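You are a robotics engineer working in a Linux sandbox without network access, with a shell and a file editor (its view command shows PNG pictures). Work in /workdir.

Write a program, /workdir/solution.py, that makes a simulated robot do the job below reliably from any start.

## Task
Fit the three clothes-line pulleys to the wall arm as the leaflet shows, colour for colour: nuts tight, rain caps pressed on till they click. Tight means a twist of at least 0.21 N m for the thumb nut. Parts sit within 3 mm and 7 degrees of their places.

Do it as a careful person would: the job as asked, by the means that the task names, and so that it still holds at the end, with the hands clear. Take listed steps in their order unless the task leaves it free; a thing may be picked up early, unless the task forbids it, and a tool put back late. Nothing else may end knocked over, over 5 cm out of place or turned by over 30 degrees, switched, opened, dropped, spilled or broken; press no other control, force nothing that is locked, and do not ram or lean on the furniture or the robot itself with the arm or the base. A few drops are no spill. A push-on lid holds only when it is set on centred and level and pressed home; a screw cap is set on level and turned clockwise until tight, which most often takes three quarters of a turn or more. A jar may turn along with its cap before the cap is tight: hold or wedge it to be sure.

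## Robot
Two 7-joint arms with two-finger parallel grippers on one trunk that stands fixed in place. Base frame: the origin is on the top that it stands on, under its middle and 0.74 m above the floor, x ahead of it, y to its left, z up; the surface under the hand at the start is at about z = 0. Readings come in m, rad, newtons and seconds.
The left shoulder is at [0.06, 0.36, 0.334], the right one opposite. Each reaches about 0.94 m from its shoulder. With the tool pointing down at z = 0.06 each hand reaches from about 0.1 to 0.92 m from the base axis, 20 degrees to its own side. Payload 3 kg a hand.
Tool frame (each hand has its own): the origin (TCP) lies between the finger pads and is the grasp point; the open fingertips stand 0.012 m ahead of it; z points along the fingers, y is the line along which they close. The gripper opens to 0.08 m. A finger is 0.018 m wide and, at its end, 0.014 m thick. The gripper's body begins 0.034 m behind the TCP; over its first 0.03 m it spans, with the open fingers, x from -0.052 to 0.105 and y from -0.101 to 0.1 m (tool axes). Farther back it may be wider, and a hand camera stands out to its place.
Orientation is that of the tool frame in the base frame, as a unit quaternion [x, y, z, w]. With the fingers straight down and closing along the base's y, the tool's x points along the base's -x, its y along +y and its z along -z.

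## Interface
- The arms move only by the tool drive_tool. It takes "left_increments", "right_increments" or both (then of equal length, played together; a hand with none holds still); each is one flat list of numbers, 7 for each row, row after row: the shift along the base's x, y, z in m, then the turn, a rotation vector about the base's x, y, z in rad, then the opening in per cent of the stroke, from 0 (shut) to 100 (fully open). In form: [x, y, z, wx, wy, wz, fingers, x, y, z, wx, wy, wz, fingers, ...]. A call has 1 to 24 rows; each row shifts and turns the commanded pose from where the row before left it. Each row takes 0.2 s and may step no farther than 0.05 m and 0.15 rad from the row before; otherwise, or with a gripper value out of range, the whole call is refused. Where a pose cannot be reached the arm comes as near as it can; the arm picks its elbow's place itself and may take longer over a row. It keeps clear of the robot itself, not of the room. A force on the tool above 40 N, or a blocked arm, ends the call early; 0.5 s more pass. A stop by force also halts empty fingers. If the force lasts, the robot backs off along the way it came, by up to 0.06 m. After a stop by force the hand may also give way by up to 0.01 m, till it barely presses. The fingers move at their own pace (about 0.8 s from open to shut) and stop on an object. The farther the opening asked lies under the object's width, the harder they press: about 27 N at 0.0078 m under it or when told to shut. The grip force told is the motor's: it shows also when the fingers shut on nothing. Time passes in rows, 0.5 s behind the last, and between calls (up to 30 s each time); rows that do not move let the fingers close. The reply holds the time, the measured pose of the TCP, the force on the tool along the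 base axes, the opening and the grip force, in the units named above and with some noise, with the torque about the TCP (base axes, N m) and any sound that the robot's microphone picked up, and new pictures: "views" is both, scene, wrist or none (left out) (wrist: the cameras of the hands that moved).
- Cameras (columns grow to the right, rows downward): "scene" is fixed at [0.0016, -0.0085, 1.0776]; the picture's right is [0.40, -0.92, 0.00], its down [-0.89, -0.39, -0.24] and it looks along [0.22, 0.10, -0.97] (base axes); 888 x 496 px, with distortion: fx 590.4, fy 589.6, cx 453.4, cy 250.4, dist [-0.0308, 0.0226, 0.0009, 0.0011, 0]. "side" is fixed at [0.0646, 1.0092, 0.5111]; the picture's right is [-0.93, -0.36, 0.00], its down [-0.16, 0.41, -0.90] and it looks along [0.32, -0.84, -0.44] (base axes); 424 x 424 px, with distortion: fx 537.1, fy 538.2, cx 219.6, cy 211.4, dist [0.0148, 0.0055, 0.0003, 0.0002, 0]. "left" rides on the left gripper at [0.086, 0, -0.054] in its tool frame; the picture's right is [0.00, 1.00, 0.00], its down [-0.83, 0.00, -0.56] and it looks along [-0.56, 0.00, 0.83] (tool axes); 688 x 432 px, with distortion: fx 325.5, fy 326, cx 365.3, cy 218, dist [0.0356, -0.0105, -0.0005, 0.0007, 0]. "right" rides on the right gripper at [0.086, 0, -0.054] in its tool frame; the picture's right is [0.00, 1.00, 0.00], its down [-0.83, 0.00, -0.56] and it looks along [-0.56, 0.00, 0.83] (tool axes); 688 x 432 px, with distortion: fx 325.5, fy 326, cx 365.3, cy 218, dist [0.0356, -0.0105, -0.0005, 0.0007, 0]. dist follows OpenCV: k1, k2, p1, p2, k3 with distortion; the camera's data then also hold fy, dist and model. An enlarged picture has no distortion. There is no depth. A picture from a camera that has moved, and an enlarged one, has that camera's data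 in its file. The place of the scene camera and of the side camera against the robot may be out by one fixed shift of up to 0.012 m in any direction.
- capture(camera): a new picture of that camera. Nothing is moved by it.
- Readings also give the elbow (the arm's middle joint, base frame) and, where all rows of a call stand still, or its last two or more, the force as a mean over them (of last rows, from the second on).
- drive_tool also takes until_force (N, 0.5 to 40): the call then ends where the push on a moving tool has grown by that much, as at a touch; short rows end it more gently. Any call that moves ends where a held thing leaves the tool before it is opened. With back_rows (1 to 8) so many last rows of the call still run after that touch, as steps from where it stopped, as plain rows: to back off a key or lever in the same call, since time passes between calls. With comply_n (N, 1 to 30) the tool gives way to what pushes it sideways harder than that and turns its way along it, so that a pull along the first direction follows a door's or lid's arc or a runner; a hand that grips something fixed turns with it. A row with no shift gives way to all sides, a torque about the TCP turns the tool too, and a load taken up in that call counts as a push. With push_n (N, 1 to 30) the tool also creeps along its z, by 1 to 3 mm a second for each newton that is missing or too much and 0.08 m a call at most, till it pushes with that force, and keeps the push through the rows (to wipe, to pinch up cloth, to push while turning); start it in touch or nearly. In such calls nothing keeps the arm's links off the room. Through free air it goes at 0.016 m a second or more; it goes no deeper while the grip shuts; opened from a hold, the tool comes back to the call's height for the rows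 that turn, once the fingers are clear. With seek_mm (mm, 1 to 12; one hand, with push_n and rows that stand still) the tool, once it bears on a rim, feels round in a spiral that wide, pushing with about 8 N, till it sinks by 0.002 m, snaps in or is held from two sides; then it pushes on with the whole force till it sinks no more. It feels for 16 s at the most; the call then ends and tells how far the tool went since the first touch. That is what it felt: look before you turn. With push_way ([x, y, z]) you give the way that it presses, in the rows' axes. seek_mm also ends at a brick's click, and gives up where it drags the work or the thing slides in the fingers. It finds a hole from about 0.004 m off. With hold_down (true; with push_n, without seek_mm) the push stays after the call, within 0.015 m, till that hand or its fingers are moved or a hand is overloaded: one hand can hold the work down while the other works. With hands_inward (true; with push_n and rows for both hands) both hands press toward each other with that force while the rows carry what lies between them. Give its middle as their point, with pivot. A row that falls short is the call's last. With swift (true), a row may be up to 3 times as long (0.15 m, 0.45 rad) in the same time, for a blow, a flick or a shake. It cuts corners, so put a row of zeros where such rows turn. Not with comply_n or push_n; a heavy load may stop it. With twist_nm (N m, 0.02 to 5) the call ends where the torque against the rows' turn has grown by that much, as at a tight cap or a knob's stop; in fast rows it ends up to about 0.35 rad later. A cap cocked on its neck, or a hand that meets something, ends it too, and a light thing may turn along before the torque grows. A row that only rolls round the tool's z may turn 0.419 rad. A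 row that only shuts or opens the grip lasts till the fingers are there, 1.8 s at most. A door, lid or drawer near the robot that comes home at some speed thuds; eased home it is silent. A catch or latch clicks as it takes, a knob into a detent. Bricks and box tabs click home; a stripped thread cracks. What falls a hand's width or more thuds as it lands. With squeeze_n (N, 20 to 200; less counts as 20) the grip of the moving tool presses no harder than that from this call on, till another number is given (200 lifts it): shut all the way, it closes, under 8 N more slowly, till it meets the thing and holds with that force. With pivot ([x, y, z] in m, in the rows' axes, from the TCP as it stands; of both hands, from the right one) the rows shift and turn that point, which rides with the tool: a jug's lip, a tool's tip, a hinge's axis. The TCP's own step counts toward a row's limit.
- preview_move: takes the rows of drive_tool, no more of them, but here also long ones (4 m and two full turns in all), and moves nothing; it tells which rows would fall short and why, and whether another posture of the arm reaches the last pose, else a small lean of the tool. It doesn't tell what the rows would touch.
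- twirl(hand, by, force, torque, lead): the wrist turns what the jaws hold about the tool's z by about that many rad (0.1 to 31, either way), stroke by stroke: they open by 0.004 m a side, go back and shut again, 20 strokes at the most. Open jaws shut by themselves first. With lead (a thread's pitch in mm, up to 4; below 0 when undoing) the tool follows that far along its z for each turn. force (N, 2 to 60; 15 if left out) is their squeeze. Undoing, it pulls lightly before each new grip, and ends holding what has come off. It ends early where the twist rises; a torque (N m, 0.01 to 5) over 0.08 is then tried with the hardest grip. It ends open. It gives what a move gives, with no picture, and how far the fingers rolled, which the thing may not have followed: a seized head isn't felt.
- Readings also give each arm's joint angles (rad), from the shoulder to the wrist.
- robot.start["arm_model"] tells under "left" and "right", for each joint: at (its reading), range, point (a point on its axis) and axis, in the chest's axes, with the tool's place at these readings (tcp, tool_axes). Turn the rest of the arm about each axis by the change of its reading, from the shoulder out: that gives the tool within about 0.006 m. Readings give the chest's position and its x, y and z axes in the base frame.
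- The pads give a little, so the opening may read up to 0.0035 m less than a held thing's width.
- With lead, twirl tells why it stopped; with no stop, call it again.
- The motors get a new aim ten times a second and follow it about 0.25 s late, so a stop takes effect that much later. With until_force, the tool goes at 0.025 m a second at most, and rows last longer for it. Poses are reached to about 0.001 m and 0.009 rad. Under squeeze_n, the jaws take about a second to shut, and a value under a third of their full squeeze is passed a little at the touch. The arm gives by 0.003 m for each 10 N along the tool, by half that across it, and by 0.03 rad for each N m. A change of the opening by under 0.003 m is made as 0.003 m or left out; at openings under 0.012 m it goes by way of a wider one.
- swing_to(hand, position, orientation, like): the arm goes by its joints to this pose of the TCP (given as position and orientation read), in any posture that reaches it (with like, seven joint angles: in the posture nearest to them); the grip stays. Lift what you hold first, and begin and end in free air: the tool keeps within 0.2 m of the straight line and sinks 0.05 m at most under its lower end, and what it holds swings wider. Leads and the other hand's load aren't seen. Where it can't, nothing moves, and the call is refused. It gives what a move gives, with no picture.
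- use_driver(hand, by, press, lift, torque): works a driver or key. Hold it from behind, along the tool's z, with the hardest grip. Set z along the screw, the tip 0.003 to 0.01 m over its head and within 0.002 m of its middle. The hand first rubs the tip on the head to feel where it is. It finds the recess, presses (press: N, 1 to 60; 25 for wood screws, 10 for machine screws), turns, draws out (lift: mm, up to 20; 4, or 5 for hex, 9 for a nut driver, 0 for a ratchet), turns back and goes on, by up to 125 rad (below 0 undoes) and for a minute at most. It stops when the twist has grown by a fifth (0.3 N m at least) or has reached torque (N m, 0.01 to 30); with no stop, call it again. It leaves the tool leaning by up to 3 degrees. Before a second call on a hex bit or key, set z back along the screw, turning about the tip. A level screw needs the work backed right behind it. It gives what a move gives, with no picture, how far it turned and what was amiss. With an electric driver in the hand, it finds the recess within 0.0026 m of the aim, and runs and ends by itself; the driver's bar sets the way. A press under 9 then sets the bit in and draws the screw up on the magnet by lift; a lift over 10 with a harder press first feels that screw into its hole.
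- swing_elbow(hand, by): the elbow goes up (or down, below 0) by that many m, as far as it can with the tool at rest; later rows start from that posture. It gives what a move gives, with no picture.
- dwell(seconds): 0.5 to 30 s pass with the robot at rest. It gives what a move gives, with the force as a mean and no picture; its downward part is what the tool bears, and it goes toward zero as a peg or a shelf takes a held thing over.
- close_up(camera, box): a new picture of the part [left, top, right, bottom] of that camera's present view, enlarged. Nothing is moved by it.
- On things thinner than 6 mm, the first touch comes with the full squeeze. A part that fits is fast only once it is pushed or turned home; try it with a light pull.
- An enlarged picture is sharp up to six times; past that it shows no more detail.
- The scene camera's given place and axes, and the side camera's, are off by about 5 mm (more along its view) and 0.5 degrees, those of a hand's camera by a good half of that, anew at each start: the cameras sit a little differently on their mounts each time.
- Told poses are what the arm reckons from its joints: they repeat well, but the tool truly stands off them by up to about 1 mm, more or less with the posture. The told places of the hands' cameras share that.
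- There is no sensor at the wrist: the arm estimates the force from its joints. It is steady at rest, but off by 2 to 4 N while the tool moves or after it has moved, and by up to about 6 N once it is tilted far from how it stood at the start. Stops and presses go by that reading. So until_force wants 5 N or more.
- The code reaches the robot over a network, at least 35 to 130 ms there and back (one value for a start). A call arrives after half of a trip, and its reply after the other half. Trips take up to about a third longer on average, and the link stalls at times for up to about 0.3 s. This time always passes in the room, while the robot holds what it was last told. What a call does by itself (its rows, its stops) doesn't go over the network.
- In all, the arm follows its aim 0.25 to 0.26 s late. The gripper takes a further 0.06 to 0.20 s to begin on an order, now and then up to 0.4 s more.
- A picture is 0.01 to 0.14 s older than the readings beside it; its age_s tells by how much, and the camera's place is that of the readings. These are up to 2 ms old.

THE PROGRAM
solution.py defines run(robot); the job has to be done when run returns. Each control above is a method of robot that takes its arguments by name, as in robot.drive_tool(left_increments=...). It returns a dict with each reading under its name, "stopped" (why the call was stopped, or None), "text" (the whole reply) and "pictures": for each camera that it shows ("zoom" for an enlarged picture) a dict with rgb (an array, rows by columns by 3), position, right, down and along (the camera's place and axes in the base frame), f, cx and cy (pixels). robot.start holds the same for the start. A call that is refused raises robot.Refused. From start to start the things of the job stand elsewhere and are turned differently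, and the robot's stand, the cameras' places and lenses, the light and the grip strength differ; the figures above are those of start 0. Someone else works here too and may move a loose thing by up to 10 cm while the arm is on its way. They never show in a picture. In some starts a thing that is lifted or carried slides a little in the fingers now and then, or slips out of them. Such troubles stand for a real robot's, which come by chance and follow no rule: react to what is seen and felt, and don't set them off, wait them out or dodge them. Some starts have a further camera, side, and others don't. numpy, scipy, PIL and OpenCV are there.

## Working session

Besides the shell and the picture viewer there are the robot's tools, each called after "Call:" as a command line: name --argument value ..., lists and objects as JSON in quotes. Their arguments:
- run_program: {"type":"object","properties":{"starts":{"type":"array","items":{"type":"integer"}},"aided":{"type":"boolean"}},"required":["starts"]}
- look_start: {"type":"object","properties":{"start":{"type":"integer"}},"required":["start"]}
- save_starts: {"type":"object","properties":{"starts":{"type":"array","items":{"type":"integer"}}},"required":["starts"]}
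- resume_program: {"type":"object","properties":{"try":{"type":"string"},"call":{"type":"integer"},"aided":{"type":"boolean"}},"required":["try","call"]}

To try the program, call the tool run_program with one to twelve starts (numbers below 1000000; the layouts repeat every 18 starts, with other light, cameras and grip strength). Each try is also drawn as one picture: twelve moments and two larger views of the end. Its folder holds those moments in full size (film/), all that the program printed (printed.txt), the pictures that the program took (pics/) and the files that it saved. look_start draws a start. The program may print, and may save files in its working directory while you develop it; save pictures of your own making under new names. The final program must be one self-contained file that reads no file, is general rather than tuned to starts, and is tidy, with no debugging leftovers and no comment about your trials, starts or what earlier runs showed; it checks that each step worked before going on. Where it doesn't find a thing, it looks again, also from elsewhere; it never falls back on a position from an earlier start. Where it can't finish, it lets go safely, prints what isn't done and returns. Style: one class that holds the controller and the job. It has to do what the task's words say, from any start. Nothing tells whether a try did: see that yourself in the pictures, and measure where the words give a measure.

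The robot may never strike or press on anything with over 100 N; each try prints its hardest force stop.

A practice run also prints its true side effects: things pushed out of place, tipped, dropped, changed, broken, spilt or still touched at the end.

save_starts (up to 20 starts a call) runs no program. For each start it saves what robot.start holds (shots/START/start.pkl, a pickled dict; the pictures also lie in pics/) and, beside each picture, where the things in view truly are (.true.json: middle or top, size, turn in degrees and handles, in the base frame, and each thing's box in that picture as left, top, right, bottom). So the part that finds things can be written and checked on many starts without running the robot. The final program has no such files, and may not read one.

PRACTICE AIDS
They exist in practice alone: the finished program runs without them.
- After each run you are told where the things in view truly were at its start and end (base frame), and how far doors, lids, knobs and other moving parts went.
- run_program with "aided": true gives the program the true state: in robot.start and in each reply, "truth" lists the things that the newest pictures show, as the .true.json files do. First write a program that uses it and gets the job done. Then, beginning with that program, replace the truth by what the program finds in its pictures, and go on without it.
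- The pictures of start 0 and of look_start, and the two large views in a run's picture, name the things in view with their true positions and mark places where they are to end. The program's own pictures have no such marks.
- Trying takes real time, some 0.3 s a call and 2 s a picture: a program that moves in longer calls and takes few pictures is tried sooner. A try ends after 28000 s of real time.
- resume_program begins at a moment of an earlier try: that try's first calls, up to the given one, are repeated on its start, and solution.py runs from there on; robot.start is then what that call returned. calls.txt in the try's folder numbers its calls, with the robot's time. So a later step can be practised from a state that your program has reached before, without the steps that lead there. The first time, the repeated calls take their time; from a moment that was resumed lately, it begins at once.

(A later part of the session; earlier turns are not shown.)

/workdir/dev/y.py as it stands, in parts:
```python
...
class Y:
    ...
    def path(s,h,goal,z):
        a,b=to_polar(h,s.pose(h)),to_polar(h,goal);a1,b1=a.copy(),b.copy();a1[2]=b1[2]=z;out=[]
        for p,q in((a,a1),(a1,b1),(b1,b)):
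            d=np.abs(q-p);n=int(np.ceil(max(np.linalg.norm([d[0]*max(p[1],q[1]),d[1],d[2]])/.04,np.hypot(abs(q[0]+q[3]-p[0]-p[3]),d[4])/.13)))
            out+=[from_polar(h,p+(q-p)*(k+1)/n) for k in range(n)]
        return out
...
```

Call:
run_program --starts '[40004,40005,40006,40007,40008,40009,40010,40011,40012,40013,40014,40015]'

```text
start 40004: the program ran to its end; ended at 955 s after 517 calls; force stops 0; side effects: none; picture: runs/057_start40004/film.png
truly, at the start (base frame, m): wall arm middle [0.34, 0.106, 0.034], turned -89.0 degrees; axle bush middle [0.238, 0.382, 0.016], turned -93.0 degrees; green pulley middle [0.427, 0.459, 0.013], turned -93.0 degrees; line guard middle [0.244, -0.149, 0.02], turned 2.0 degrees; axle bush middle [0.33, 0.377, 0.016], turned -93.0 degrees; red pulley middle [0.243, 0.469, 0.013], turned -93.0 degrees; line guard middle [0.343, -0.146, 0.02], turned 2.0 degrees; axle bush middle [0.422, 0.372, 0.016], turned -93.0 degrees; blue pulley middle [0.335, 0.464, 0.013], turned -93.0 degrees; line guard middle [0.442, -0.142, 0.02], turned 2.0 degrees; thumb nut middle [0.253, -0.209, 0.011], turned -88.0 degrees; rain cap middle [0.255, -0.263, 0.013], turned -88.0 degrees; thumb nut middle [0.345, -0.206, 0.011], turned -88.0 degrees; rain cap middle [0.347, -0.26, 0.013], turned -88.0 degrees; thumb nut middle [0.437, -0.202, 0.011], turned -88.0 degrees; rain cap middle [0.439, -0.256, 0.013], turned -88.0 degrees
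truly, at the end (base frame, m): wall arm middle [0.34, 0.112, 0.034], turned -90.0 degrees; axle bush middle [0.341, -0.013, 0.026], turned 177.0 degrees; green pulley middle [0.34, 0.187, 0.027], turned -152.0 degrees; line guard middle [0.34, -0.013, 0.025], turned -90.0 degrees; axle bush middle [0.34, 0.087, 0.026], turned 155.0 degrees; red pulley middle [0.34, 0.087, 0.027], turned 177.0 degrees; line guard middle [0.34, 0.088, 0.025], turned -90.0 degrees; axle bush middle [0.339, 0.187, 0.026], turned -167.0 degrees; blue pulley middle [0.341, -0.013, 0.027], turned 177.0 degrees; line guard middle [0.339, 0.188, 0.025], turned -90.0 degrees; thumb nut middle [0.34, -0.013, 0.048], turned -50.0 degrees; rain cap middle [0.34, -0.013, 0.068], turned -100.0 degrees; thumb nut middle [0.34, 0.087, 0.048], turned -49.0 degrees; rain cap middle [0.34, 0.087, 0.068], turned -102.0 degrees; thumb nut middle [0.339, 0.187, 0.048], turned -55.0 degrees; rain cap middle [0.339, 0.187, 0.068], turned -102.0 degrees
All three pulleys are fitted.

start 40005: the program ran to its end; ended at 1060 s after 578 calls; force stops 0; side effects: none; picture: runs/057_start40005/film.png
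truly, at the start (base frame, m): wall arm middle [0.335, 0.17, 0.034], turned -90.0 degrees; axle bush middle [0.245, 0.413, 0.016], turned -85.0 degrees; green pulley middle [0.421, 0.515, 0.013], turned -85.0 degrees; line guard middle [0.231, -0.114, 0.02], turned 5.0 degrees; axle bush middle [0.337, 0.421, 0.016], turned -85.0 degrees; red pulley middle [0.238, 0.5, 0.013], turned -85.0 degrees; line guard middle [0.33, -0.106, 0.02], turned 5.0 degrees; axle bush middle [0.429, 0.429, 0.016], turned -85.0 degrees; blue pulley middle [0.33, 0.508, 0.013], turned -85.0 degrees; line guard middle [0.429, -0.097, 0.02], turned 5.0 degrees; thumb nut middle [0.243, -0.173, 0.011], turned -85.0 degrees; rain cap middle [0.248, -0.227, 0.013], turned -85.0 degrees; thumb nut middle [0.335, -0.165, 0.011], turned -85.0 degrees; rain cap middle [0.34, -0.219, 0.013], turned -85.0 degrees; thumb nut middle [0.426, -0.157, 0.011], turned -85.0 degrees; rain cap middle [0.431, -0.211, 0.013], turned -85.0 degrees
truly, at the end (base frame, m): wall arm middle [0.339, 0.166, 0.034], turned -91.0 degrees; axle bush middle [0.338, 0.041, 0.026], turned 169.0 degrees; green pulley middle [0.34, 0.241, 0.027], turned -161.0 degrees; line guard middle [0.338, 0.041, 0.025], turned -91.0 degrees; axle bush middle [0.339, 0.141, 0.026], turned 156.0 degrees; red pulley middle [0.339, 0.141, 0.027], turned 169.0 degrees; line guard middle [0.339, 0.141, 0.025], turned -91.0 degrees; axle bush middle [0.34, 0.241, 0.026], turned -139.0 degrees; blue pulley middle [0.338, 0.041, 0.027], turned 166.0 degrees; line guard middle [0.34, 0.241, 0.025], turned -91.0 degrees; thumb nut middle [0.338, 0.041, 0.048], turned -48.0 degrees; rain cap middle [0.338, 0.041, 0.068], turned -99.0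 degrees; thumb nut middle [0.339, 0.141, 0.048], turned -50.0 degrees; rain cap middle [0.339, 0.141, 0.068], turned -86.0 degrees; thumb nut middle [0.34, 0.241, 0.048], turned -51.0 degrees; rain cap middle [0.34, 0.241, 0.068], turned -100.0 degrees
Trying again: the line guard is not where it was
All three pulleys are fitted.

start 40006: the program ran to its end; ended at 1033 s after 544 calls; force stops 0; side effects: none; picture: runs/057_start40006/film.png
truly, at the start (base frame, m): wall arm middle [0.291, 0.08, 0.034], turned -90.0 degrees; axle bush middle [0.201, 0.33, 0.016], turned -90.0 degrees; green pulley middle [0.385, 0.417, 0.013], turned -90.0 degrees; line guard middle [0.198, -0.186, 0.02], turned -8.0 degrees; axle bush middle [0.293, 0.33, 0.016], turned -90.0 degrees; red pulley middle [0.201, 0.417, 0.013], turned -90.0 degrees; line guard middle [0.297, -0.2, 0.02], turned -8.0 degrees; axle bush middle [0.385, 0.33, 0.016], turned -90.0 degrees; blue pulley middle [0.293, 0.417, 0.013], turned -90.0 degrees; line guard middle [0.395, -0.213, 0.02], turned -8.0 degrees; thumb nut middle [0.197, -0.247, 0.011], turned -98.0 degrees; rain cap middle [0.19, -0.3, 0.013], turned -98.0 degrees; thumb nut middle [0.289, -0.259, 0.011], turned -98.0 degrees; rain cap middle [0.281, -0.313, 0.013], turned -98.0 degrees; thumb nut middle [0.38, -0.272, 0.011], turned -98.0 degrees; rain cap middle [0.372, -0.325, 0.013], turned -98.0 degrees
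truly, at the end (base frame, m): wall arm middle [0.291, 0.08, 0.034], turned -89.0 degrees; axle bush middle [0.293, -0.046, 0.026], turned -145.0 degrees; green pulley middle [0.29, 0.155, 0.027], turned -165.0 degrees; line guard middle [0.293, -0.045, 0.025], turned -90.0 degrees; axle bush middle [0.291, 0.055, 0.026], turned 156.0 degrees; red pulley middle [0.292, 0.054, 0.027], turned -105.0 degrees; line guard middle [0.292, 0.054, 0.025], turned -89.0 degrees; axle bush middle [0.29, 0.154, 0.026], turned -161.0 degrees; blue pulley middle [0.293, -0.046, 0.027], turned -180.0 degrees; line guard middle [0.29, 0.154, 0.025], turned -90.0 degrees; thumb nut middle [0.293, -0.045, 0.048], turned -111.0 degrees; rain cap middle [0.293, -0.045, 0.068], turned -84.0 degrees; thumb nut middle [0.292, 0.055, 0.048], turned -51.0 degrees; rain cap middle [0.292, 0.055, 0.068], turned -97.0 degrees; thumb nut middle [0.291, 0.155, 0.048], turned -51.0 degrees; rain cap middle [0.291, 0.155, 0.068], turned -97.0 degrees
All three pulleys are fitted.

start 40007: the program ran to its end; ended at 987 s after 529 calls; force stops 0; side effects: none; picture: runs/057_start40007/film.png
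truly, at the start (base frame, m): wall arm middle [0.285, 0.17, 0.034], turned -90.0 degrees; axle bush middle [0.211, 0.417, 0.016], turned -90.0 degrees; green pulley middle [0.395, 0.503, 0.013], turned -90.0 degrees; line guard middle [0.158, -0.115, 0.02], turned 0.0 degrees; axle bush middle [0.303, 0.417, 0.016], turned -90.0 degrees; red pulley middle [0.211, 0.504, 0.013], turned -90.0 degrees; line guard middle [0.258, -0.116, 0.02], turned 0.0 degrees; axle bush middle [0.395, 0.416, 0.016], turned -90.0 degrees; blue pulley middle [0.303, 0.504, 0.013], turned -90.0 degrees; line guard middle [0.357, -0.117, 0.02], turned 0.0 degrees; thumb nut middle [0.165, -0.175, 0.011], turned -90.0 degrees; rain cap middle [0.165, -0.229, 0.013], turned -90.0 degrees; thumb nut middle [0.257, -0.176, 0.011], turned -90.0 degrees; rain cap middle [0.257, -0.23, 0.013], turned -90.0 degrees; thumb nut middle [0.349, -0.177, 0.011], turned -90.0 degrees; rain cap middle [0.349, -0.231, 0.013], turned -90.0 degrees
truly, at the end (base frame, m): wall arm middle [0.283, 0.171, 0.034], turned -90.0 degrees; axle bush middle [0.282, 0.046, 0.026], turned 165.0 degrees; green pulley middle [0.283, 0.247, 0.027], turned 164.0 degrees; line guard middle [0.282, 0.047, 0.025], turned -90.0 degrees; axle bush middle [0.282, 0.146, 0.026], turned 151.0 degrees; red pulley middle [0.282, 0.147, 0.027], turned -179.0 degrees; line guard middle [0.283, 0.146, 0.025], turned -91.0 degrees; axle bush middle [0.283, 0.246, 0.026], turned -145.0 degrees; blue pulley middle [0.282, 0.046, 0.027], turned 165.0 degrees; line guard middle [0.283, 0.246, 0.025], turned -91.0 degrees; thumb nut middle [0.282, 0.046, 0.048], turned -79.0 degrees; rain cap middle [0.282, 0.046, 0.068], turned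 -106.0 degrees; thumb nut middle [0.283, 0.146, 0.048], turned -50.0 degrees; rain cap middle [0.283, 0.146, 0.068], turned -76.0 degrees; thumb nut middle [0.283, 0.246, 0.048], turned -51.0 degrees; rain cap middle [0.283, 0.246, 0.068], turned -90.0 degrees
Trying again: the pulley is not where it was
All three pulleys are fitted.

start 40008: the program ran to its end; ended at 1165 s after 567 calls; force stops 0; side effects: none; picture: runs/057_start40008/film.png
truly, at the start (base frame, m): wall arm middle [0.343, 0.187, 0.034], turned -91.0 degrees; axle bush middle [0.253, 0.428, 0.016], turned -90.0 degrees; green pulley middle [0.437, 0.515, 0.013], turned -90.0 degrees; line guard middle [0.221, -0.079, 0.02], turned 2.0 degrees; axle bush middle [0.345, 0.428, 0.016], turned -90.0 degrees; red pulley middle [0.253, 0.515, 0.013], turned -90.0 degrees; line guard middle [0.321, -0.075, 0.02], turned 2.0 degrees; axle bush middle [0.437, 0.428, 0.016], turned -90.0 degrees; blue pulley middle [0.345, 0.515, 0.013], turned -90.0 degrees; line guard middle [0.42, -0.072, 0.02], turned 2.0 degrees; thumb nut middle [0.231, -0.138, 0.011], turned -88.0 degrees; rain cap middle [0.233, -0.192, 0.013], turned -88.0 degrees; thumb nut middle [0.323, -0.135, 0.011], turned -88.0 degrees; rain cap middle [0.325, -0.189, 0.013], turned -88.0 degrees; thumb nut middle [0.415, -0.132, 0.011], turned -88.0 degrees; rain cap middle [0.417, -0.186, 0.013], turned -88.0 degrees
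truly, at the end (base frame, m): wall arm middle [0.343, 0.186, 0.034], turned -91.0 degrees; axle bush middle [0.34, 0.062, 0.026], turned 154.0 degrees; green pulley middle [0.345, 0.262, 0.027], turned -152.0 degrees; line guard middle [0.34, 0.061, 0.025], turned -92.0 degrees; axle bush middle [0.342, 0.161, 0.026], turned 151.0 degrees; red pulley middle [0.342, 0.161, 0.027], turned -166.0 degrees; line guard middle [0.342, 0.161, 0.025], turned -91.0 degrees; axle bush middle [0.345, 0.261, 0.026], turned -146.0 degrees; blue pulley middle [0.34, 0.061, 0.027], turned 163.0 degrees; line guard middle [0.345, 0.261, 0.025], turned -92.0 degrees; thumb nut middle [0.34, 0.061, 0.048], turned -87.0 degrees; rain cap middle [0.34, 0.061, 0.068], turned -72.0 degrees; thumb nut middle [0.342, 0.161, 0.048], turned -51.0 degrees; rain cap middle [0.342, 0.161, 0.068], turned -90.0 degrees; thumb nut middle [0.345, 0.261, 0.048], turned -51.0 degrees; rain cap middle [0.345, 0.261, 0.068], turned -105.0 degrees
Trying again: stopped in row 4 (left hand): the held thing left the tool; the commanded pose is now the measured one
Trying again: stopped in row 5 (right hand): the held thing left the tool; the commanded pose is now the measured one
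Trying again: the line guard is not where it was
All three pulleys are fitted.

start 40009: the program ran to its end; ended at 1133 s after 581 calls; force stops 1, the hardest at 76 N; side effects: none; picture: runs/057_start40009/film.png
truly, at the start (base frame, m): wall arm middle [0.289, 0.106, 0.034], turned -91.0 degrees; axle bush middle [0.193, 0.352, 0.016], turned -83.0 degrees; green pulley middle [0.365, 0.461, 0.013], turned -83.0 degrees; line guard middle [0.192, -0.136, 0.02], turned -3.0 degrees; axle bush middle [0.284, 0.363, 0.016], turned -83.0 degrees; red pulley middle [0.182, 0.439, 0.013], turned -83.0 degrees; line guard middle [0.291, -0.141, 0.02], turned -3.0 degrees; axle bush middle [0.375, 0.375, 0.016], turned -83.0 degrees; blue pulley middle [0.273, 0.45, 0.013], turned -83.0 degrees; line guard middle [0.39, -0.146, 0.02], turned -3.0 degrees; thumb nut middle [0.196, -0.196, 0.011], turned -93.0 degrees; rain cap middle [0.194, -0.25, 0.013], turned -93.0 degrees; thumb nut middle [0.288, -0.201, 0.011], turned -93.0 degrees; rain cap middle [0.286, -0.255, 0.013], turned -93.0 degrees; thumb nut middle [0.38, -0.205, 0.011], turned -93.0 degrees; rain cap middle [0.377, -0.259, 0.013], turned -93.0 degrees
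truly, at the end (base frame, m): wall arm middle [0.314, 0.118, 0.034], turned -109.0 degrees; axle bush middle [0.273, 0.0, 0.026], turned -131.0 degrees; green pulley middle [0.34, 0.189, 0.027], turned 167.0 degrees; line guard middle [0.273, 0.001, 0.025], turned -109.0 degrees; axle bush middle [0.306, 0.095, 0.026], turned -177.0 degrees; red pulley middle [0.306, 0.095, 0.027], turned -86.0 degrees; line guard middle [0.306, 0.094, 0.025], turned -110.0 degrees; axle bush middle [0.339, 0.189, 0.026], turned -163.0 degrees; blue pulley middle [0.273, 0.0, 0.027], turned 152.0 degrees; line guard middle [0.339, 0.189, 0.025], turned -109.0 degrees; thumb nut middle [0.273, 0.0, 0.048], turned -103.0 degrees; rain cap middle [0.194, -0.25, 0.013], turned -93.0 degrees; thumb nut middle [0.306, 0.094, 0.048], turned -73.0 degrees; rain cap middle [0.286, -0.255, 0.013], turned -93.0 degrees; thumb nut middle [0.339, 0.189, 0.048], turned -73.0 degrees; rain cap middle [0.412, 0.056, 0.009], turned -123.0 degrees
Trying again: stopped in row 15 (right hand): the held thing left the tool; the commanded pose is now the measured one
Trying again: stopped in row 23 (right hand): the held thing left the tool; the commanded pose is now the measured one
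Trying again: the right arm fell short
Not finished: it found no way there; nothing moved
Stud 1 from the wall plate still lacks: rain cap
Stud 2 from the wall plate still lacks: rain cap
Stud 3 from the wall plate still lacks: rain cap

start 40010: the program ran to its end; ended at 1050 s after 524 calls; force stops 0; side effects: none; picture: runs/057_start40010/film.png
truly, at the start (base frame, m): wall arm middle [0.285, 0.12, 0.034], turned -90.0 degrees; axle bush middle [0.191, 0.376, 0.016], turned -88.0 degrees; green pulley middle [0.372, 0.468, 0.013], turned -88.0 degrees; line guard middle [0.169, -0.152, 0.02], turned 7.0 degrees; axle bush middle [0.283, 0.378, 0.016], turned -88.0 degrees; red pulley middle [0.188, 0.463, 0.013], turned -88.0 degrees; line guard middle [0.268, -0.14, 0.02], turned 7.0 degrees; axle bush middle [0.375, 0.381, 0.016], turned -88.0 degrees; blue pulley middle [0.28, 0.465, 0.013], turned -88.0 degrees; line guard middle [0.366, -0.128, 0.02], turned 7.0 degrees; thumb nut middle [0.184, -0.211, 0.011], turned -83.0 degrees; rain cap middle [0.19, -0.265, 0.013], turned -83.0 degrees; thumb nut middle [0.275, -0.2, 0.011], turned -83.0 degrees; rain cap middle [0.281, -0.253, 0.013], turned -83.0 degrees; thumb nut middle [0.366, -0.189, 0.011], turned -83.0 degrees; rain cap middle [0.373, -0.242, 0.013], turned -83.0 degrees
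truly, at the end (base frame, m): wall arm middle [0.285, 0.119, 0.034], turned -90.0 degrees; axle bush middle [0.285, -0.006, 0.026], turned -117.0 degrees; green pulley middle [0.285, 0.195, 0.027], turned -163.0 degrees; line guard middle [0.285, -0.005, 0.025], turned -90.0 degrees; axle bush middle [0.285, 0.095, 0.026], turned 151.0 degrees; red pulley middle [0.286, 0.095, 0.027], turned -136.0 degrees; line guard middle [0.285, 0.094, 0.025], turned -91.0 degrees; axle bush middle [0.285, 0.195, 0.026], turned -159.0 degrees; blue pulley middle [0.285, -0.006, 0.027], turned -179.0 degrees; line guard middle [0.285, 0.194, 0.025], turned -91.0 degrees; thumb nut middle [0.285, -0.006, 0.048], turned -49.0 degrees; rain cap middle [0.285, -0.006, 0.068], turned -98.0 degrees; thumb nut middle [0.285, 0.094, 0.048], turned -45.0 degrees; rain cap middle [0.285, 0.094, 0.068], turned -69.0 degrees; thumb nut middle [0.286, 0.194, 0.048], turned -49.0 degrees; rain cap middle [0.286, 0.194, 0.068], turned -97.0 degrees
Trying again: the right arm fell short
All three pulleys are fitted.

start 40011: the program ran to its end; ended at 1070 s after 582 calls; force stops 0; side effects: none; picture: runs/057_start40011/film.png
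truly, at the start (base frame, m): wall arm middle [0.335, 0.17, 0.034], turned -90.0 degrees; axle bush middle [0.232, 0.431, 0.016], turned -94.0 degrees; green pulley middle [0.422, 0.504, 0.013], turned -94.0 degrees; line guard middle [0.245, -0.107, 0.02], turned 0.0 degrees; axle bush middle [0.324, 0.424, 0.016], turned -94.0 degrees; red pulley middle [0.238, 0.518, 0.013], turned -94.0 degrees; line guard middle [0.345, -0.106, 0.02], turned 0.0 degrees; axle bush middle [0.415, 0.417, 0.016], turned -94.0 degrees; blue pulley middle [0.33, 0.511, 0.013], turned -94.0 degrees; line guard middle [0.444, -0.106, 0.02], turned 0.0 degrees; thumb nut middle [0.253, -0.167, 0.011], turned -90.0 degrees; rain cap middle [0.253, -0.221, 0.013], turned -90.0 degrees; thumb nut middle [0.345, -0.166, 0.011], turned -90.0 degrees; rain cap middle [0.345, -0.22, 0.013], turned -90.0 degrees; thumb nut middle [0.437, -0.166, 0.011], turned -90.0 degrees; rain cap middle [0.437, -0.22, 0.013], turned -90.0 degrees
truly, at the end (base frame, m): wall arm middle [0.335, 0.169, 0.034], turned -91.0 degrees; axle bush middle [0.333, 0.045, 0.026], turned 167.0 degrees; green pulley middle [0.336, 0.245, 0.027], turned -156.0 degrees; line guard middle [0.333, 0.044, 0.025], turned -91.0 degrees; axle bush middle [0.336, 0.245, 0.026], turned 167.0 degrees; red pulley middle [0.335, 0.144, 0.027], turned -172.0 degrees; line guard middle [0.335, 0.144, 0.025], turned -91.0 degrees; axle bush middle [0.334, 0.144, 0.026], turned 94.0 degrees; blue pulley middle [0.333, 0.044, 0.027], turned 174.0 degrees; line guard middle [0.336, 0.245, 0.025], turned -91.0 degrees; thumb nut middle [0.333, 0.044, 0.048], turned -53.0 degrees; rain cap middle [0.333, 0.044, 0.068], turned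 -59.0 degrees; thumb nut middle [0.334, 0.144, 0.048], turned -53.0 degrees; rain cap middle [0.334, 0.144, 0.068], turned -91.0 degrees; thumb nut middle [0.336, 0.244, 0.048], turned -50.0 degrees; rain cap middle [0.336, 0.244, 0.068], turned -93.0 degrees
Trying again: the axle bush is not where it was
All three pulleys are fitted.

start 40012: the program ran to its end; ended at 971 s after 508 calls; force stops 1, the hardest at 40 N; side effects: none; picture: runs/057_start40012/film.png
truly, at the start (base frame, m): wall arm middle [0.335, 0.17, 0.034], turned -90.0 degrees; axle bush middle [0.254, 0.42, 0.016], turned -88.0 degrees; green pulley middle [0.435, 0.512, 0.013], turned -88.0 degrees; line guard middle [0.233, -0.082, 0.02], turned 3.0 degrees; axle bush middle [0.346, 0.423, 0.016], turned -88.0 degrees; red pulley middle [0.251, 0.507, 0.013], turned -88.0 degrees; line guard middle [0.333, -0.077, 0.02], turned 3.0 degrees; axle bush middle [0.437, 0.425, 0.016], turned -88.0 degrees; blue pulley middle [0.343, 0.51, 0.013], turned -88.0 degrees; line guard middle [0.432, -0.073, 0.02], turned 3.0 degrees; thumb nut middle [0.243, -0.141, 0.011], turned -87.0 degrees; rain cap middle [0.246, -0.195, 0.013], turned -87.0 degrees; thumb nut middle [0.335, -0.137, 0.011], turned -87.0 degrees; rain cap middle [0.338, -0.191, 0.013], turned -87.0 degrees; thumb nut middle [0.427, -0.133, 0.011], turned -87.0 degrees; rain cap middle [0.43, -0.187, 0.013], turned -87.0 degrees
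truly, at the end (base frame, m): wall arm middle [0.336, 0.17, 0.034], turned -91.0 degrees; axle bush middle [0.334, 0.045, 0.026], turned 175.0 degrees; green pulley middle [0.338, 0.246, 0.027], turned -165.0 degrees; line guard middle [0.333, 0.046, 0.025], turned -91.0 degrees; axle bush middle [0.335, 0.145, 0.026], turned 157.0 degrees; red pulley middle [0.336, 0.145, 0.027], turned -135.0 degrees; line guard middle [0.335, 0.145, 0.025], turned -91.0 degrees; axle bush middle [0.337, 0.245, 0.026], turned -141.0 degrees; blue pulley middle [0.334, 0.045, 0.027], turned 164.0 degrees; line guard middle [0.337, 0.245, 0.025], turned -91.0 degrees; thumb nut middle [0.334, 0.045, 0.048], turned -83.0 degrees; rain cap middle [0.334, 0.045, 0.068], turned -71.0 degrees; thumb nut middle [0.336, 0.145, 0.048], turned -52.0 degrees; rain cap middle [0.336, 0.145, 0.068], turned -107.0 degrees; thumb nut middle [0.338, 0.245, 0.048], turned -53.0 degrees; rain cap middle [0.338, 0.245, 0.068], turned -102.0 degrees
All three pulleys are fitted.

start 40013: the program ran to its end; ended at 985 s after 503 calls; force stops 0; side effects: none; picture: runs/057_start40013/film.png
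truly, at the start (base frame, m): wall arm middle [0.347, 0.163, 0.034], turned -99.0 degrees; axle bush middle [0.181, 0.423, 0.016], turned -88.0 degrees; green pulley middle [0.361, 0.517, 0.013], turned -88.0 degrees; line guard middle [0.194, -0.107, 0.02], turned 0.0 degrees; axle bush middle [0.273, 0.427, 0.016], turned -88.0 degrees; red pulley middle [0.178, 0.51, 0.013], turned -88.0 degrees; line guard middle [0.293, -0.107, 0.02], turned 0.0 degrees; axle bush middle [0.365, 0.431, 0.016], turned -88.0 degrees; blue pulley middle [0.269, 0.514, 0.013], turned -88.0 degrees; line guard middle [0.392, -0.107, 0.02], turned 0.0 degrees; thumb nut middle [0.201, -0.167, 0.011], turned -90.0 degrees; rain cap middle [0.201, -0.221, 0.013], turned -90.0 degrees; thumb nut middle [0.293, -0.167, 0.011], turned -90.0 degrees; rain cap middle [0.293, -0.221, 0.013], turned -90.0 degrees; thumb nut middle [0.385, -0.167, 0.011], turned -90.0 degrees; rain cap middle [0.385, -0.221, 0.013], turned -90.0 degrees
truly, at the end (base frame, m): wall arm middle [0.346, 0.166, 0.034], turned -99.0 degrees; axle bush middle [0.325, 0.043, 0.026], turned -151.0 degrees; green pulley middle [0.358, 0.241, 0.027], turned -142.0 degrees; line guard middle [0.325, 0.043, 0.025], turned -100.0 degrees; axle bush middle [0.341, 0.141, 0.026], turned -126.0 degrees; red pulley middle [0.342, 0.141, 0.027], turned -142.0 degrees; line guard middle [0.341, 0.142, 0.025], turned -100.0 degrees; axle bush middle [0.358, 0.24, 0.026], turned 158.0 degrees; blue pulley middle [0.326, 0.043, 0.027], turned 172.0 degrees; line guard middle [0.358, 0.241, 0.025], turned -100.0 degrees; thumb nut middle [0.325, 0.043, 0.048], turned -91.0 degrees; rain cap middle [0.325, 0.043, 0.068],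 turned -114.0 degrees; thumb nut middle [0.342, 0.141, 0.048], turned -60.0 degrees; rain cap middle [0.342, 0.141, 0.068], turned -115.0 degrees; thumb nut middle [0.358, 0.24, 0.048], turned -61.0 degrees; rain cap middle [0.358, 0.24, 0.068], turned -99.0 degrees
All three pulleys are fitted.

start 40014: the program ran to its end; ended at 921 s after 486 calls; force stops 0; side effects: none; picture: runs/057_start40014/film.png
truly, at the start (base frame, m): wall arm middle [0.345, 0.185, 0.034], turned -87.0 degrees; axle bush middle [0.253, 0.428, 0.016], turned -90.0 degrees; green pulley middle [0.437, 0.515, 0.013], turned -90.0 degrees; line guard middle [0.219, -0.098, 0.02], turned -4.0 degrees; axle bush middle [0.345, 0.428, 0.016], turned -90.0 degrees; red pulley middle [0.253, 0.515, 0.013], turned -90.0 degrees; line guard middle [0.318, -0.105, 0.02], turned -4.0 degrees; axle bush middle [0.437, 0.428, 0.016], turned -90.0 degrees; blue pulley middle [0.345, 0.515, 0.013], turned -90.0 degrees; line guard middle [0.417, -0.113, 0.02], turned -4.0 degrees; thumb nut middle [0.222, -0.159, 0.011], turned -94.0 degrees; rain cap middle [0.218, -0.212, 0.013], turned -94.0 degrees; thumb nut middle [0.314, -0.165, 0.011], turned -94.0 degrees; rain cap middle [0.31, -0.219, 0.013], turned -94.0 degrees; thumb nut middle [0.405, -0.172, 0.011], turned -94.0 degrees; rain cap middle [0.401, -0.226, 0.013], turned -94.0 degrees
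truly, at the end (base frame, m): wall arm middle [0.346, 0.18, 0.034], turned -88.0 degrees; axle bush middle [0.351, 0.055, 0.026], turned 157.0 degrees; green pulley middle [0.344, 0.255, 0.027], turned -163.0 degrees; line guard middle [0.35, 0.055, 0.025], turned -88.0 degrees; axle bush middle [0.347, 0.155, 0.026], turned 167.0 degrees; red pulley middle [0.347, 0.155, 0.027], turned -163.0 degrees; line guard middle [0.347, 0.155, 0.025], turned -89.0 degrees; axle bush middle [0.344, 0.255, 0.026], turned -133.0 degrees; blue pulley middle [0.351, 0.055, 0.027], turned 166.0 degrees; line guard middle [0.344, 0.255, 0.025], turned -89.0 degrees; thumb nut middle [0.35, 0.055, 0.048], turned -82.0 degrees; rain cap middle [0.35, 0.055, 0.068], turned -93.0 degrees; thumb nut middle [0.347, 0.155, 0.048], turned -49.0 degrees; rain cap middle [0.347, 0.155, 0.068], turned -93.0 degrees; thumb nut middle [0.344, 0.255, 0.048], turned -50.0 degrees; rain cap middle [0.344, 0.255, 0.068], turned -93.0 degrees
All three pulleys are fitted.

start 40015: the program ran to its end; ended at 928 s after 484 calls; force stops 0; side effects: none; picture: runs/057_start40015/film.png
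truly, at the start (base frame, m): wall arm middle [0.338, 0.162, 0.034], turned -91.0 degrees; axle bush middle [0.231, 0.424, 0.016], turned -91.0 degrees; green pulley middle [0.416, 0.509, 0.013], turned -91.0 degrees; line guard middle [0.234, -0.108, 0.02], turned -2.0 degrees; axle bush middle [0.323, 0.423, 0.016], turned -91.0 degrees; red pulley middle [0.232, 0.511, 0.013], turned -91.0 degrees; line guard middle [0.334, -0.111, 0.02], turned -2.0 degrees; axle bush middle [0.415, 0.422, 0.016], turned -91.0 degrees; blue pulley middle [0.324, 0.51, 0.013], turned -91.0 degrees; line guard middle [0.433, -0.113, 0.02], turned -2.0 degrees; thumb nut middle [0.24, -0.168, 0.011], turned -92.0 degrees; rain cap middle [0.238, -0.222, 0.013], turned -92.0 degrees; thumb nut middle [0.332, -0.17, 0.011], turned -92.0 degrees; rain cap middle [0.33, -0.224, 0.013], turned -92.0 degrees; thumb nut middle [0.424, -0.173, 0.011], turned -92.0 degrees; rain cap middle [0.422, -0.227, 0.013], turned -92.0 degrees
truly, at the end (base frame, m): wall arm middle [0.339, 0.16, 0.034], turned -92.0 degrees; axle bush middle [0.336, 0.035, 0.026], turned 166.0 degrees; green pulley middle [0.341, 0.235, 0.027], turned -174.0 degrees; line guard middle [0.335, 0.035, 0.025], turned -92.0 degrees; axle bush middle [0.338, 0.136, 0.026], turned 152.0 degrees; red pulley middle [0.338, 0.135, 0.027], turned -165.0 degrees; line guard middle [0.338, 0.135, 0.025], turned -92.0 degrees; axle bush middle [0.341, 0.235, 0.026], turned -158.0 degrees; blue pulley middle [0.336, 0.035, 0.027], turned 177.0 degrees; line guard middle [0.34, 0.235, 0.025], turned -92.0 degrees; thumb nut middle [0.335, 0.035, 0.048], turned -53.0 degrees; rain cap middle [0.335, 0.035, 0.068], turned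 -108.0 degrees; thumb nut middle [0.338, 0.135, 0.048], turned -53.0 degrees; rain cap middle [0.338, 0.135, 0.068], turned -109.0 degrees; thumb nut middle [0.341, 0.235, 0.048], turned -53.0 degrees; rain cap middle [0.341, 0.235, 0.068], turned -95.0 degrees
All three pulleys are fitted.
```

```bash
cd /workdir; ls runs/057_start40009 runs/057_start40009/film; ls runs/057_start40009/pics | wc -l; tail -75 runs/057_start40009/calls.txt | tr '\n' ';'; cat runs/057_start40009/printed.txt
```

```text
runs/057_start40009:
calls.txt
film
film.png
pics
printed.txt
solution.py

runs/057_start40009/film:
00_0s.png
01_38s.png
02_92s.png
03_128s.png
04_185s.png
05_272s.png
06_380s.png
07_529s.png
08_724s.png
09_850s.png
10_994s.png
11_1133s.png
212
506 972.9 s drive_tool;507 977.0 s drive_tool;508 978.1 s drive_tool;509 979.5 s drive_tool;510 980.9 s drive_tool;511 980.9 s close_up;512 981.0 s capture;513 987.7 s drive_tool;514 989.2 s drive_tool;515 992.6 s drive_tool;516 993.7 s drive_tool;517 998.9 s drive_tool;518 1000.5 s drive_tool;519 1004.2 s drive_tool;520 1005.4 s drive_tool;521 1010.5 s drive_tool;522 1011.7 s drive_tool;523 1015.4 s drive_tool;524 1016.8 s drive_tool;525 1021.9 s drive_tool;526 1023.1 s drive_tool;527 1026.8 s drive_tool;528 1028.2 s drive_tool;529 1033.4 s drive_tool;530 1034.7 s drive_tool;531 1038.5 s drive_tool;532 1039.8 s drive_tool;533 1045.0 s drive_tool;534 1046.1 s drive_tool;535 1049.9 s drive_tool;536 1051.0 s drive_tool;537 1056.2 s drive_tool;538 1057.5 s drive_tool;539 1061.3 s drive_tool;540 1062.4 s drive_tool;541 1067.6 s drive_tool;542 1068.7 s drive_tool;543 1072.5 s drive_tool;544 1073.8 s drive_tool;545 1078.4 s drive_tool;546 1079.1 s drive_tool;547 1079.9 s drive_tool;548 1080.6 s drive_tool;549 1081.4 s drive_tool;550 1082.1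 s drive_tool;551 1082.9 s drive_tool;552 1083.6 s drive_tool;553 1084.4 s drive_tool;554 1085.1 s drive_tool;555 1085.9 s drive_tool;556 1086.6 s drive_tool;557 1087.4 s drive_tool;558 1088.1 s drive_tool;559 1088.9 s drive_tool;560 1090.0 s drive_tool;561 1091.4 s drive_tool;562 1092.7 s drive_tool;563 1092.8 s close_up;564 1092.8 s capture;565 1098.5 s preview_move;566 1103.2 s drive_tool;567 1103.2 s close_up;568 1104.3 s drive_tool;569 1106.5 s drive_tool;570 1107.8 s drive_tool;571 1112.9 s drive_tool;572 1113.8 s drive_tool;573 1115.6 s drive_tool;574 1116.6 s drive_tool;575 1118.0 s preview_move;576 1120.7 s drive_tool;577 1124.5 s drive_tool;578 1125.7 s drive_tool;579 1127.6 s drive_tool;580 1133.0 s drive_tool;Trying again: stopped in row 15 (right hand): the held thing left the tool; the commanded pose is now the measured one
Trying again: stopped in row 23 (right hand): the held thing left the tool; the commanded pose is now the measured one
Trying again: the right arm fell short
Not finished: it found no way there; nothing moved
Stud 1 from the wall plate still lacks: rain cap
Stud 2 from the wall plate still lacks: rain cap
Stud 3 from the wall plate still lacks: rain cap
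```

View /workdir/runs/057_start40009/film.png

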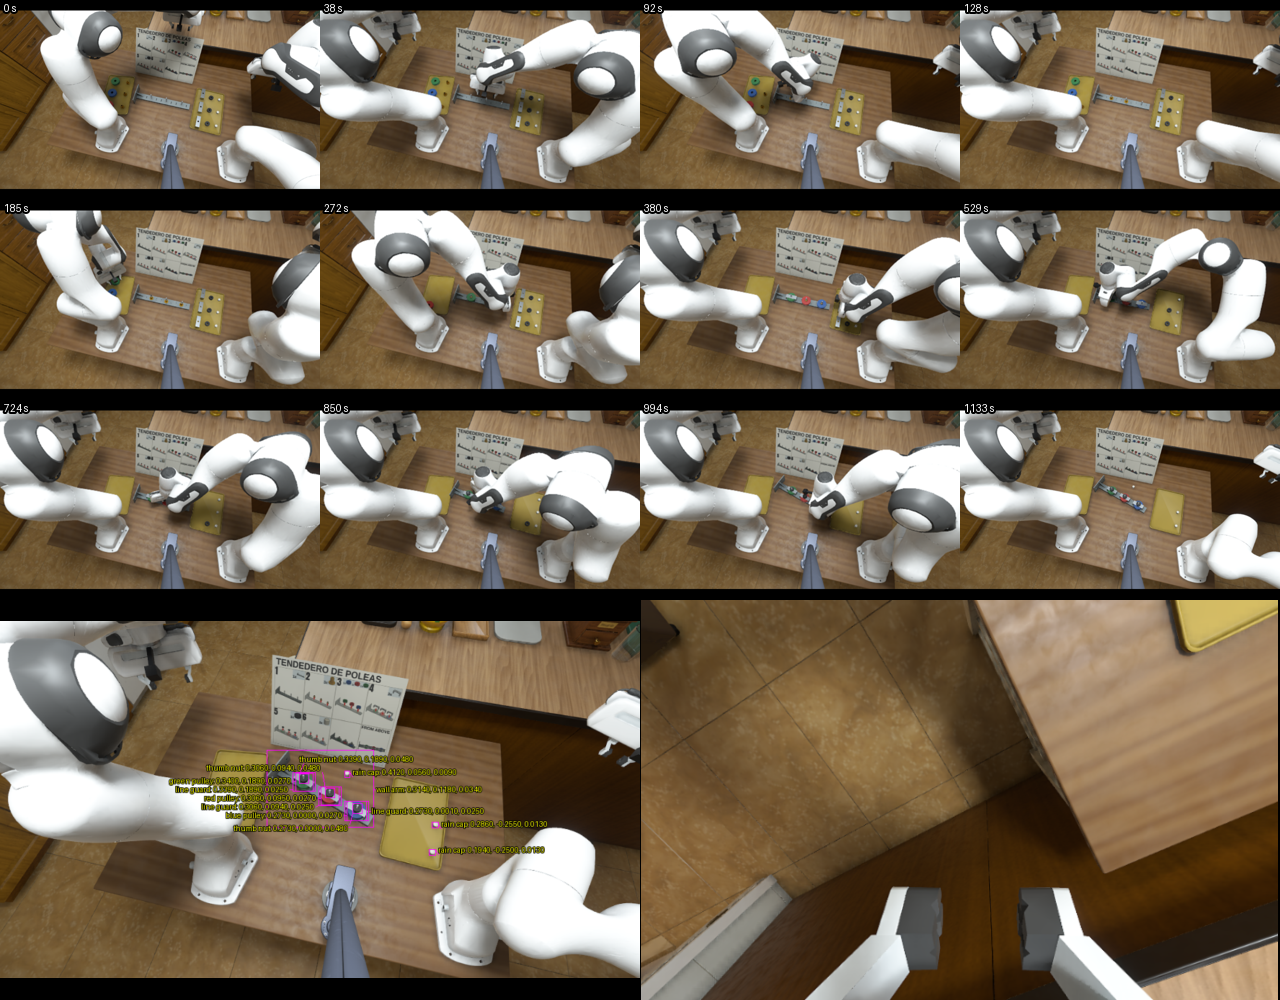

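```bash
cd /workdir; sed -n '395,506p' runs/057_start40009/calls.txt | sed 's/ s drive_tool//' | tr '\n' ';'; echo; ls runs/057_start40009/pics | grep png | tail -22 | tr '\n' ' '; cat runs/057_start40009/pics/$(ls runs/057_start40009/pics | grep json | tail -1) | head -c 600; sed -n 1,200p src/c_arms.py
```

```text
395 749.8;396 751.4;397 755.1;398 756.3;399 761.5;400 762.6;401 766.4;402 767.5;403 772.6;404 773.8;405 777.6;406 778.8;407 781.7;408 782.5;409 783.2;410 784.0;411 784.9;412 785.7;413 786.4;414 787.2;415 787.9;416 788.7;417 789.4;418 790.2;419 790.9;420 791.7;421 792.4;422 793.6;423 794.9;424 796.3;425 796.3 s close_up;426 796.4 s capture;427 803.2;428 804.5;429 808.1;430 809.2;431 813.0;432 814.2;433 815.5;434 818.7;435 818.7 s capture;436 827.8;437 829.4;438 829.4 s close_up;439 829.5 s capture;440 836.4;441 840.2;442 843.8;443 844.9;444 850.1;445 851.2;446 855.0;447 856.3;448 861.5;449 863.5;450 867.2;451 868.4;452 873.3;453 874.5;454 875.8;455 878.2;456 878.2 s capture;457 887.0;458 888.7;459 888.8 s close_up;460 888.9 s capture;461 895.6;462 899.8;463 903.3;464 904.7;465 909.8;466 911.0;467 914.7;468 916.5;469 921.6;470 922.8;471 926.5;472 927.7;473 932.2;474 933.0;475 933.7;476 934.5;477 935.3;478 936.0;479 936.8;480 937.5;481 938.3;482 939.0;483 939.8;484 940.5;485 941.3;486 942.0;487 943.6;488 945.7;489 947.0;490 948.4;491 948.4 s close_up;492 948.5 s capture;493 952.8;494 952.8 s close_up;495 954.9 s close_up;496 957.8 s preview_move;497 961.0;498 961.0 s close_up;499 962.2;500 964.3;501 965.5;502 968.8;503 968.9 s close_up;504 969.0 s capture;505 970.8;506 972.9;
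435_zoom.png 436_right.png 472_zoom.png 473_right.png 483_right.png 486_zoom.png 487_right.png 505_right.png 508_zoom.png 509_right.png 542_zoom.png 543_right.png 545_zoom.png 546_zoom.png 549_zoom.png 554_zoom.png 555_right.png 562_zoom.png 563_right.png 616_zoom.png 617_right.png 621_zoom.png {"position": [0.3322, -0.333, 0.1129], "right": [-0.8648, 0.502, -0.0026], "down": [0.4128, 0.7141, 0.5654], "along": [0.2857, 0.488, -0.8248], "f": 1008.4, "cx": 349.6, "cy": 142.6, "age_s": 0.027}

# ---------------------------------------------------------------- the arms

SIDE = {"left": 1, "right": -1}
SHOULDER = {hand: np.array([0.06, 0.36 * side, 0.334]) for hand, side in SIDE.items()}
JOINT_LOW = np.array([-1.728, 0.105, -1.5, -0.576, -3.648])  # joints 2, 4, 5, 6 and 7
JOINT_HIGH = np.array([1.728, 3.037, 1.5, 3.124, 2.077])
WRIST_FLIP = -0.2  # joint 6; beyond it the wrist may turn over
PAD, FINGERTIP = 3.5 * MM * UP, 12 * MM * UP  # in the tool's frame
CAMERA = frame((0.086, 0, -0.054), spin(1, -0.5984) @ spin(2, np.pi / 2))
HAND = make_shape(boxes=[((-20, -103, -62), (20, 103, -34)), ((-31, -106, -125), (31, 103, -62)),
                         ((-54, -18, -85), (-20, 18, -45)), ((20, -7, -100), (82, 7, -65)),
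                         ((78, -22, -85), (102, 22, -48)), ((102, -22, -80), (111, 22, -58)),
                         ((-48, -90, -265), (48, 90, -108))])
HAND_CORNERS = np.array([corner for box in HAND.boxes for corner in itertools.product(*box.T)])
POST_PLACES = [(60, 360, 65), (60, -360, 65), (0, 0, 40)]  # x, y and radius of the arms' feet and the camera's mast
POSTS = make_shape(boxes=[((x - r, y - r, -10), (x + r, y + r, 400)) for x, y, r in POST_PLACES])
TRUNK = np.vstack([skin(make_shape(walls=[(0, r, 0, 400)]), 0.02) + (x * MM, y * MM, 0) for x, y, r in POST_PLACES])
OPEN = 0.08
CLEAR_HEIGHT = 0.115  # the fingers and what they hold pass over all things of the job
LEANS = np.radians([0, 10, 20, 30, 35, 40, 45, 50, -15, -30])


def hand_pose(position, yaw, lean):
    """The fingers point down and close along a level line. At yaw 0 that is the base's y and the
    camera is toward -x; a lean above 0 points the fingers toward the camera's side."""
    return frame(position, spin(2, yaw) @ spin(1, lean) @ np.diag([-1.0, 1, -1]))


def pose_at(point, tool_point, yaw, lean):
    """The hand's pose that has a point of the tool at a point of the room."""
    return hand_pose(point, yaw, lean) @ frame(-np.asarray(tool_point))


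def raised(pose, z=CLEAR_HEIGHT):
    return shifted(pose, UP * max(0, z - pose[2, 3]))


def grips(kind, rest):
    """The ways to take hold of a part, as (cost, the hand's pose over its place, the width between the fingers).
    An upset part is taken so that it can be stood upright. The costly ways only get a part to a better place."""
    def grip(point, yaw, lean, higher=0.0):
        lowest = 8.5 * MM * np.cos(lean) + 9 * MM * abs(np.sin(lean)) + 1.5 * MM
        return pose_at((*point[:2], max(point[2], lowest) + higher), PAD, yaw, lean)

    pad, middle = carry(rest.pose, [kind.grip * UP, kind.height / 2 * UP])
    if not rest.upset:
        across = [(12 + abs(lean), grip(pad + 3 * MM * UP, 0, lean), GUARD_BREADTH) for lean in LEANS if kind is GUARD]
        return [(1.2 * abs(lean), grip(pad, -np.pi / 2, lean), kind.width) for lean in LEANS] + across
    ways = []
    for side, lean in itertools.product((-1, 1), LEANS):
        swing = 0.87 - lean if side > 0 else 0.7 + lean  # how far the hand can then turn it up
        ways += [(37 - 20 * swing + 300 * higher, grip(pad, side * np.pi / 2, lean, higher), kind.width)
                 for higher in (0, 5 * MM, 0.01)]
        if kind is not GUARD:
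            ways.append((30 + abs(lean), grip(middle, (1 + side) * np.pi / 2, lean), kind.height))
    top = carry(rest.pose, kind.skin)[:, 2].max()
    return sorted((way for way in ways if carry(way[1], PAD)[2] < top), key=lambda way: way[0])


def to_polar(hand, pose):
    """Bearing and distance from the shoulder, height, yaw against the bearing, and lean."""
    x, y, _ = pose[:3, 3] - SHOULDER[hand]
    bearing, yaw = np.arctan2(y, x), np.arctan2(-pose[0, 1], pose[1, 1])
    along = spin(2, -yaw) @ pose[:3, 2]
    middle = -0.8 * SIDE[hand]
    return np.array([bearing, np.hypot(x, y), pose[2, 3], wrap(yaw - bearing - middle) + middle,
                     np.arctan2(-along[0], -along[2])])


def from_polar(hand, polar):
    bearing, radius, z, yaw, lean = polar
    x, y = SHOULDER[hand][:2] + radius * np.array([np.cos(bearing), np.sin(bearing)])
    return hand_pose((x, y, z), yaw + bearing, lean)


def polar_path(hand, start, goal):
    """Poses on a way that swings round the shoulder and never winds the wrist past its limits."""
    a, b = to_polar(hand, start), to_polar(hand, goal)
    d = b - a
    length, turn = np.linalg.norm([d[0] * max(a[1], b[1]), d[1], d[2]]), np.hypot(d[0] + d[3], d[4])
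    count = int(max(length / 0.035, turn / 0.12)) + 1
    return [from_polar(hand, a + t * d) for t in np.arange(1, count + 1) / count]


def clearance(pose, gap, cloud):
    """The least distance of the hand and its fingers from the table and from a cloud of points."""
    lowest = carry(pose, HAND_CORNERS)[:, 2].min()
    away = np.linalg.norm(cloud - pose[:3, 3], axis=1)
    body = carry(invert(pose), cloud[(away < 0.34) & (cloud[:, 2] > lowest - 0.03)])
    fingers = carry(invert(pose), cloud[away < 0.09])
    return min(lowest - TRAY_FLOOR - 2 * MM, distance(HAND, body).min(initial=0.03) - MM,
               distance(finger_shapes(gap)[1], fingers).min(initial=0.03))


def strain(hand, pose, gap, cloud):
    """How awkward it is to come down to a pose; inf where it can't be done."""
    room = min(joint_room(hand, pose), joint_room(hand, raised(pose)))
    if room < 0.045:
        return np.inf
    free = clearance(pose, gap, cloud)
    if free < 0.5 * MM:
        return np.inf
    return 0.04 / (room - 0.03) + 2.5 * MM / free + 0.06 * to_polar(hand, pose)[3] ** 2


def easiest(hand, poses, gap, cloud):
    return min(((strain(hand, pose, gap, cloud), pose) for pose in poses), key=lambda option: option[0])


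def joint_room(hand, pose):
    """How far (rad) the joints stay from their limits at a pose, in the best posture with the elbow up."""
    mirror = np.diag([1.0, -SIDE[hand], 1])
    q7 = np.linspace(JOINT_LOW[4], JOINT_HIGH[4], 160)
    link6 = mirror @ pose[:3, :3] @ mirror @ spin(2, -q7)
    back = SHOULDER["right"] - mirror @ pose[:3, 3] + link6 @ (-0.088, 0, 0.207)
    upper, fore = np.hypot(0.0825, 0.316), np.hypot(0.0825, 0.384)
    cosine = ((back ** 2).sum(1) - upper ** 2 - fore ** 2) / (2 * upper * fore)
    q4 = np.arccos(np.clip(cosine, -1, 1)) + np.arctan2(0.0825, 0.316) + np.arctan2(0.0825, 0.384)
    a = spin(1, -q4) @ (-0.0825, 0, -0.316) + (0.0825, 0, -0.384)
    b = np.einsum("nji,nj->ni", link6, back)
    q5 = np.arcsin(np.clip(-b[:, 1] / a[:, 0], -1, 1))
    q6 = wrap(np.arctan2(a[:, 0] * np.cos(q5), a[:, 2]) - np.arctan2(b[:, 0], b[:, 2]) - 1.3) + 1.3
    link3 = link6 @ spin(1, -q6) @ spin(2, -q5) @ spin(1, -q4)
    joints = np.c_[np.arccos(np.clip(link3[:, 2, 2], -1, 1)), q4, q5, q6, q7]
    room = np.minimum(np.minimum(joints - JOINT_LOW, JOINT_HIGH - joints).min(1), 4 * (0.97 - cosine))
    elbow_up = (np.abs(link3[:, 2, 1]) < 0.45) & ((link3[:, :, 1] * np.cross(back, UP)).sum(1) > 0)
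    usable = elbow_up & (np.abs(b[:, 1]) < np.abs(a[:, 0]))
    highest = np.where(usable, np.abs(link3[:, 2, 1]), 1).argmin()
    return min(np.where(usable, room, -1).max(), q6[highest] - WRIST_FLIP)
```

```bash
cd /workdir; python3 - <<'E'
import cv2,glob,numpy as np,os
fs=sorted(glob.glob('runs/057_start40009/pics/*.png'))[-20:]
ims=[]
for f in fs:
    im=cv2.resize(cv2.imread(f),(400,251));cv2.putText(im,os.path.basename(f)[:-4],(5,18),0,.6,(0,255,255),2);ims.append(im)
cv2.imwrite('dev/m.png',np.vstack([np.hstack(ims[i:i+4]) for i in range(0,20,4)]))
E
```

```text
(no output)
```

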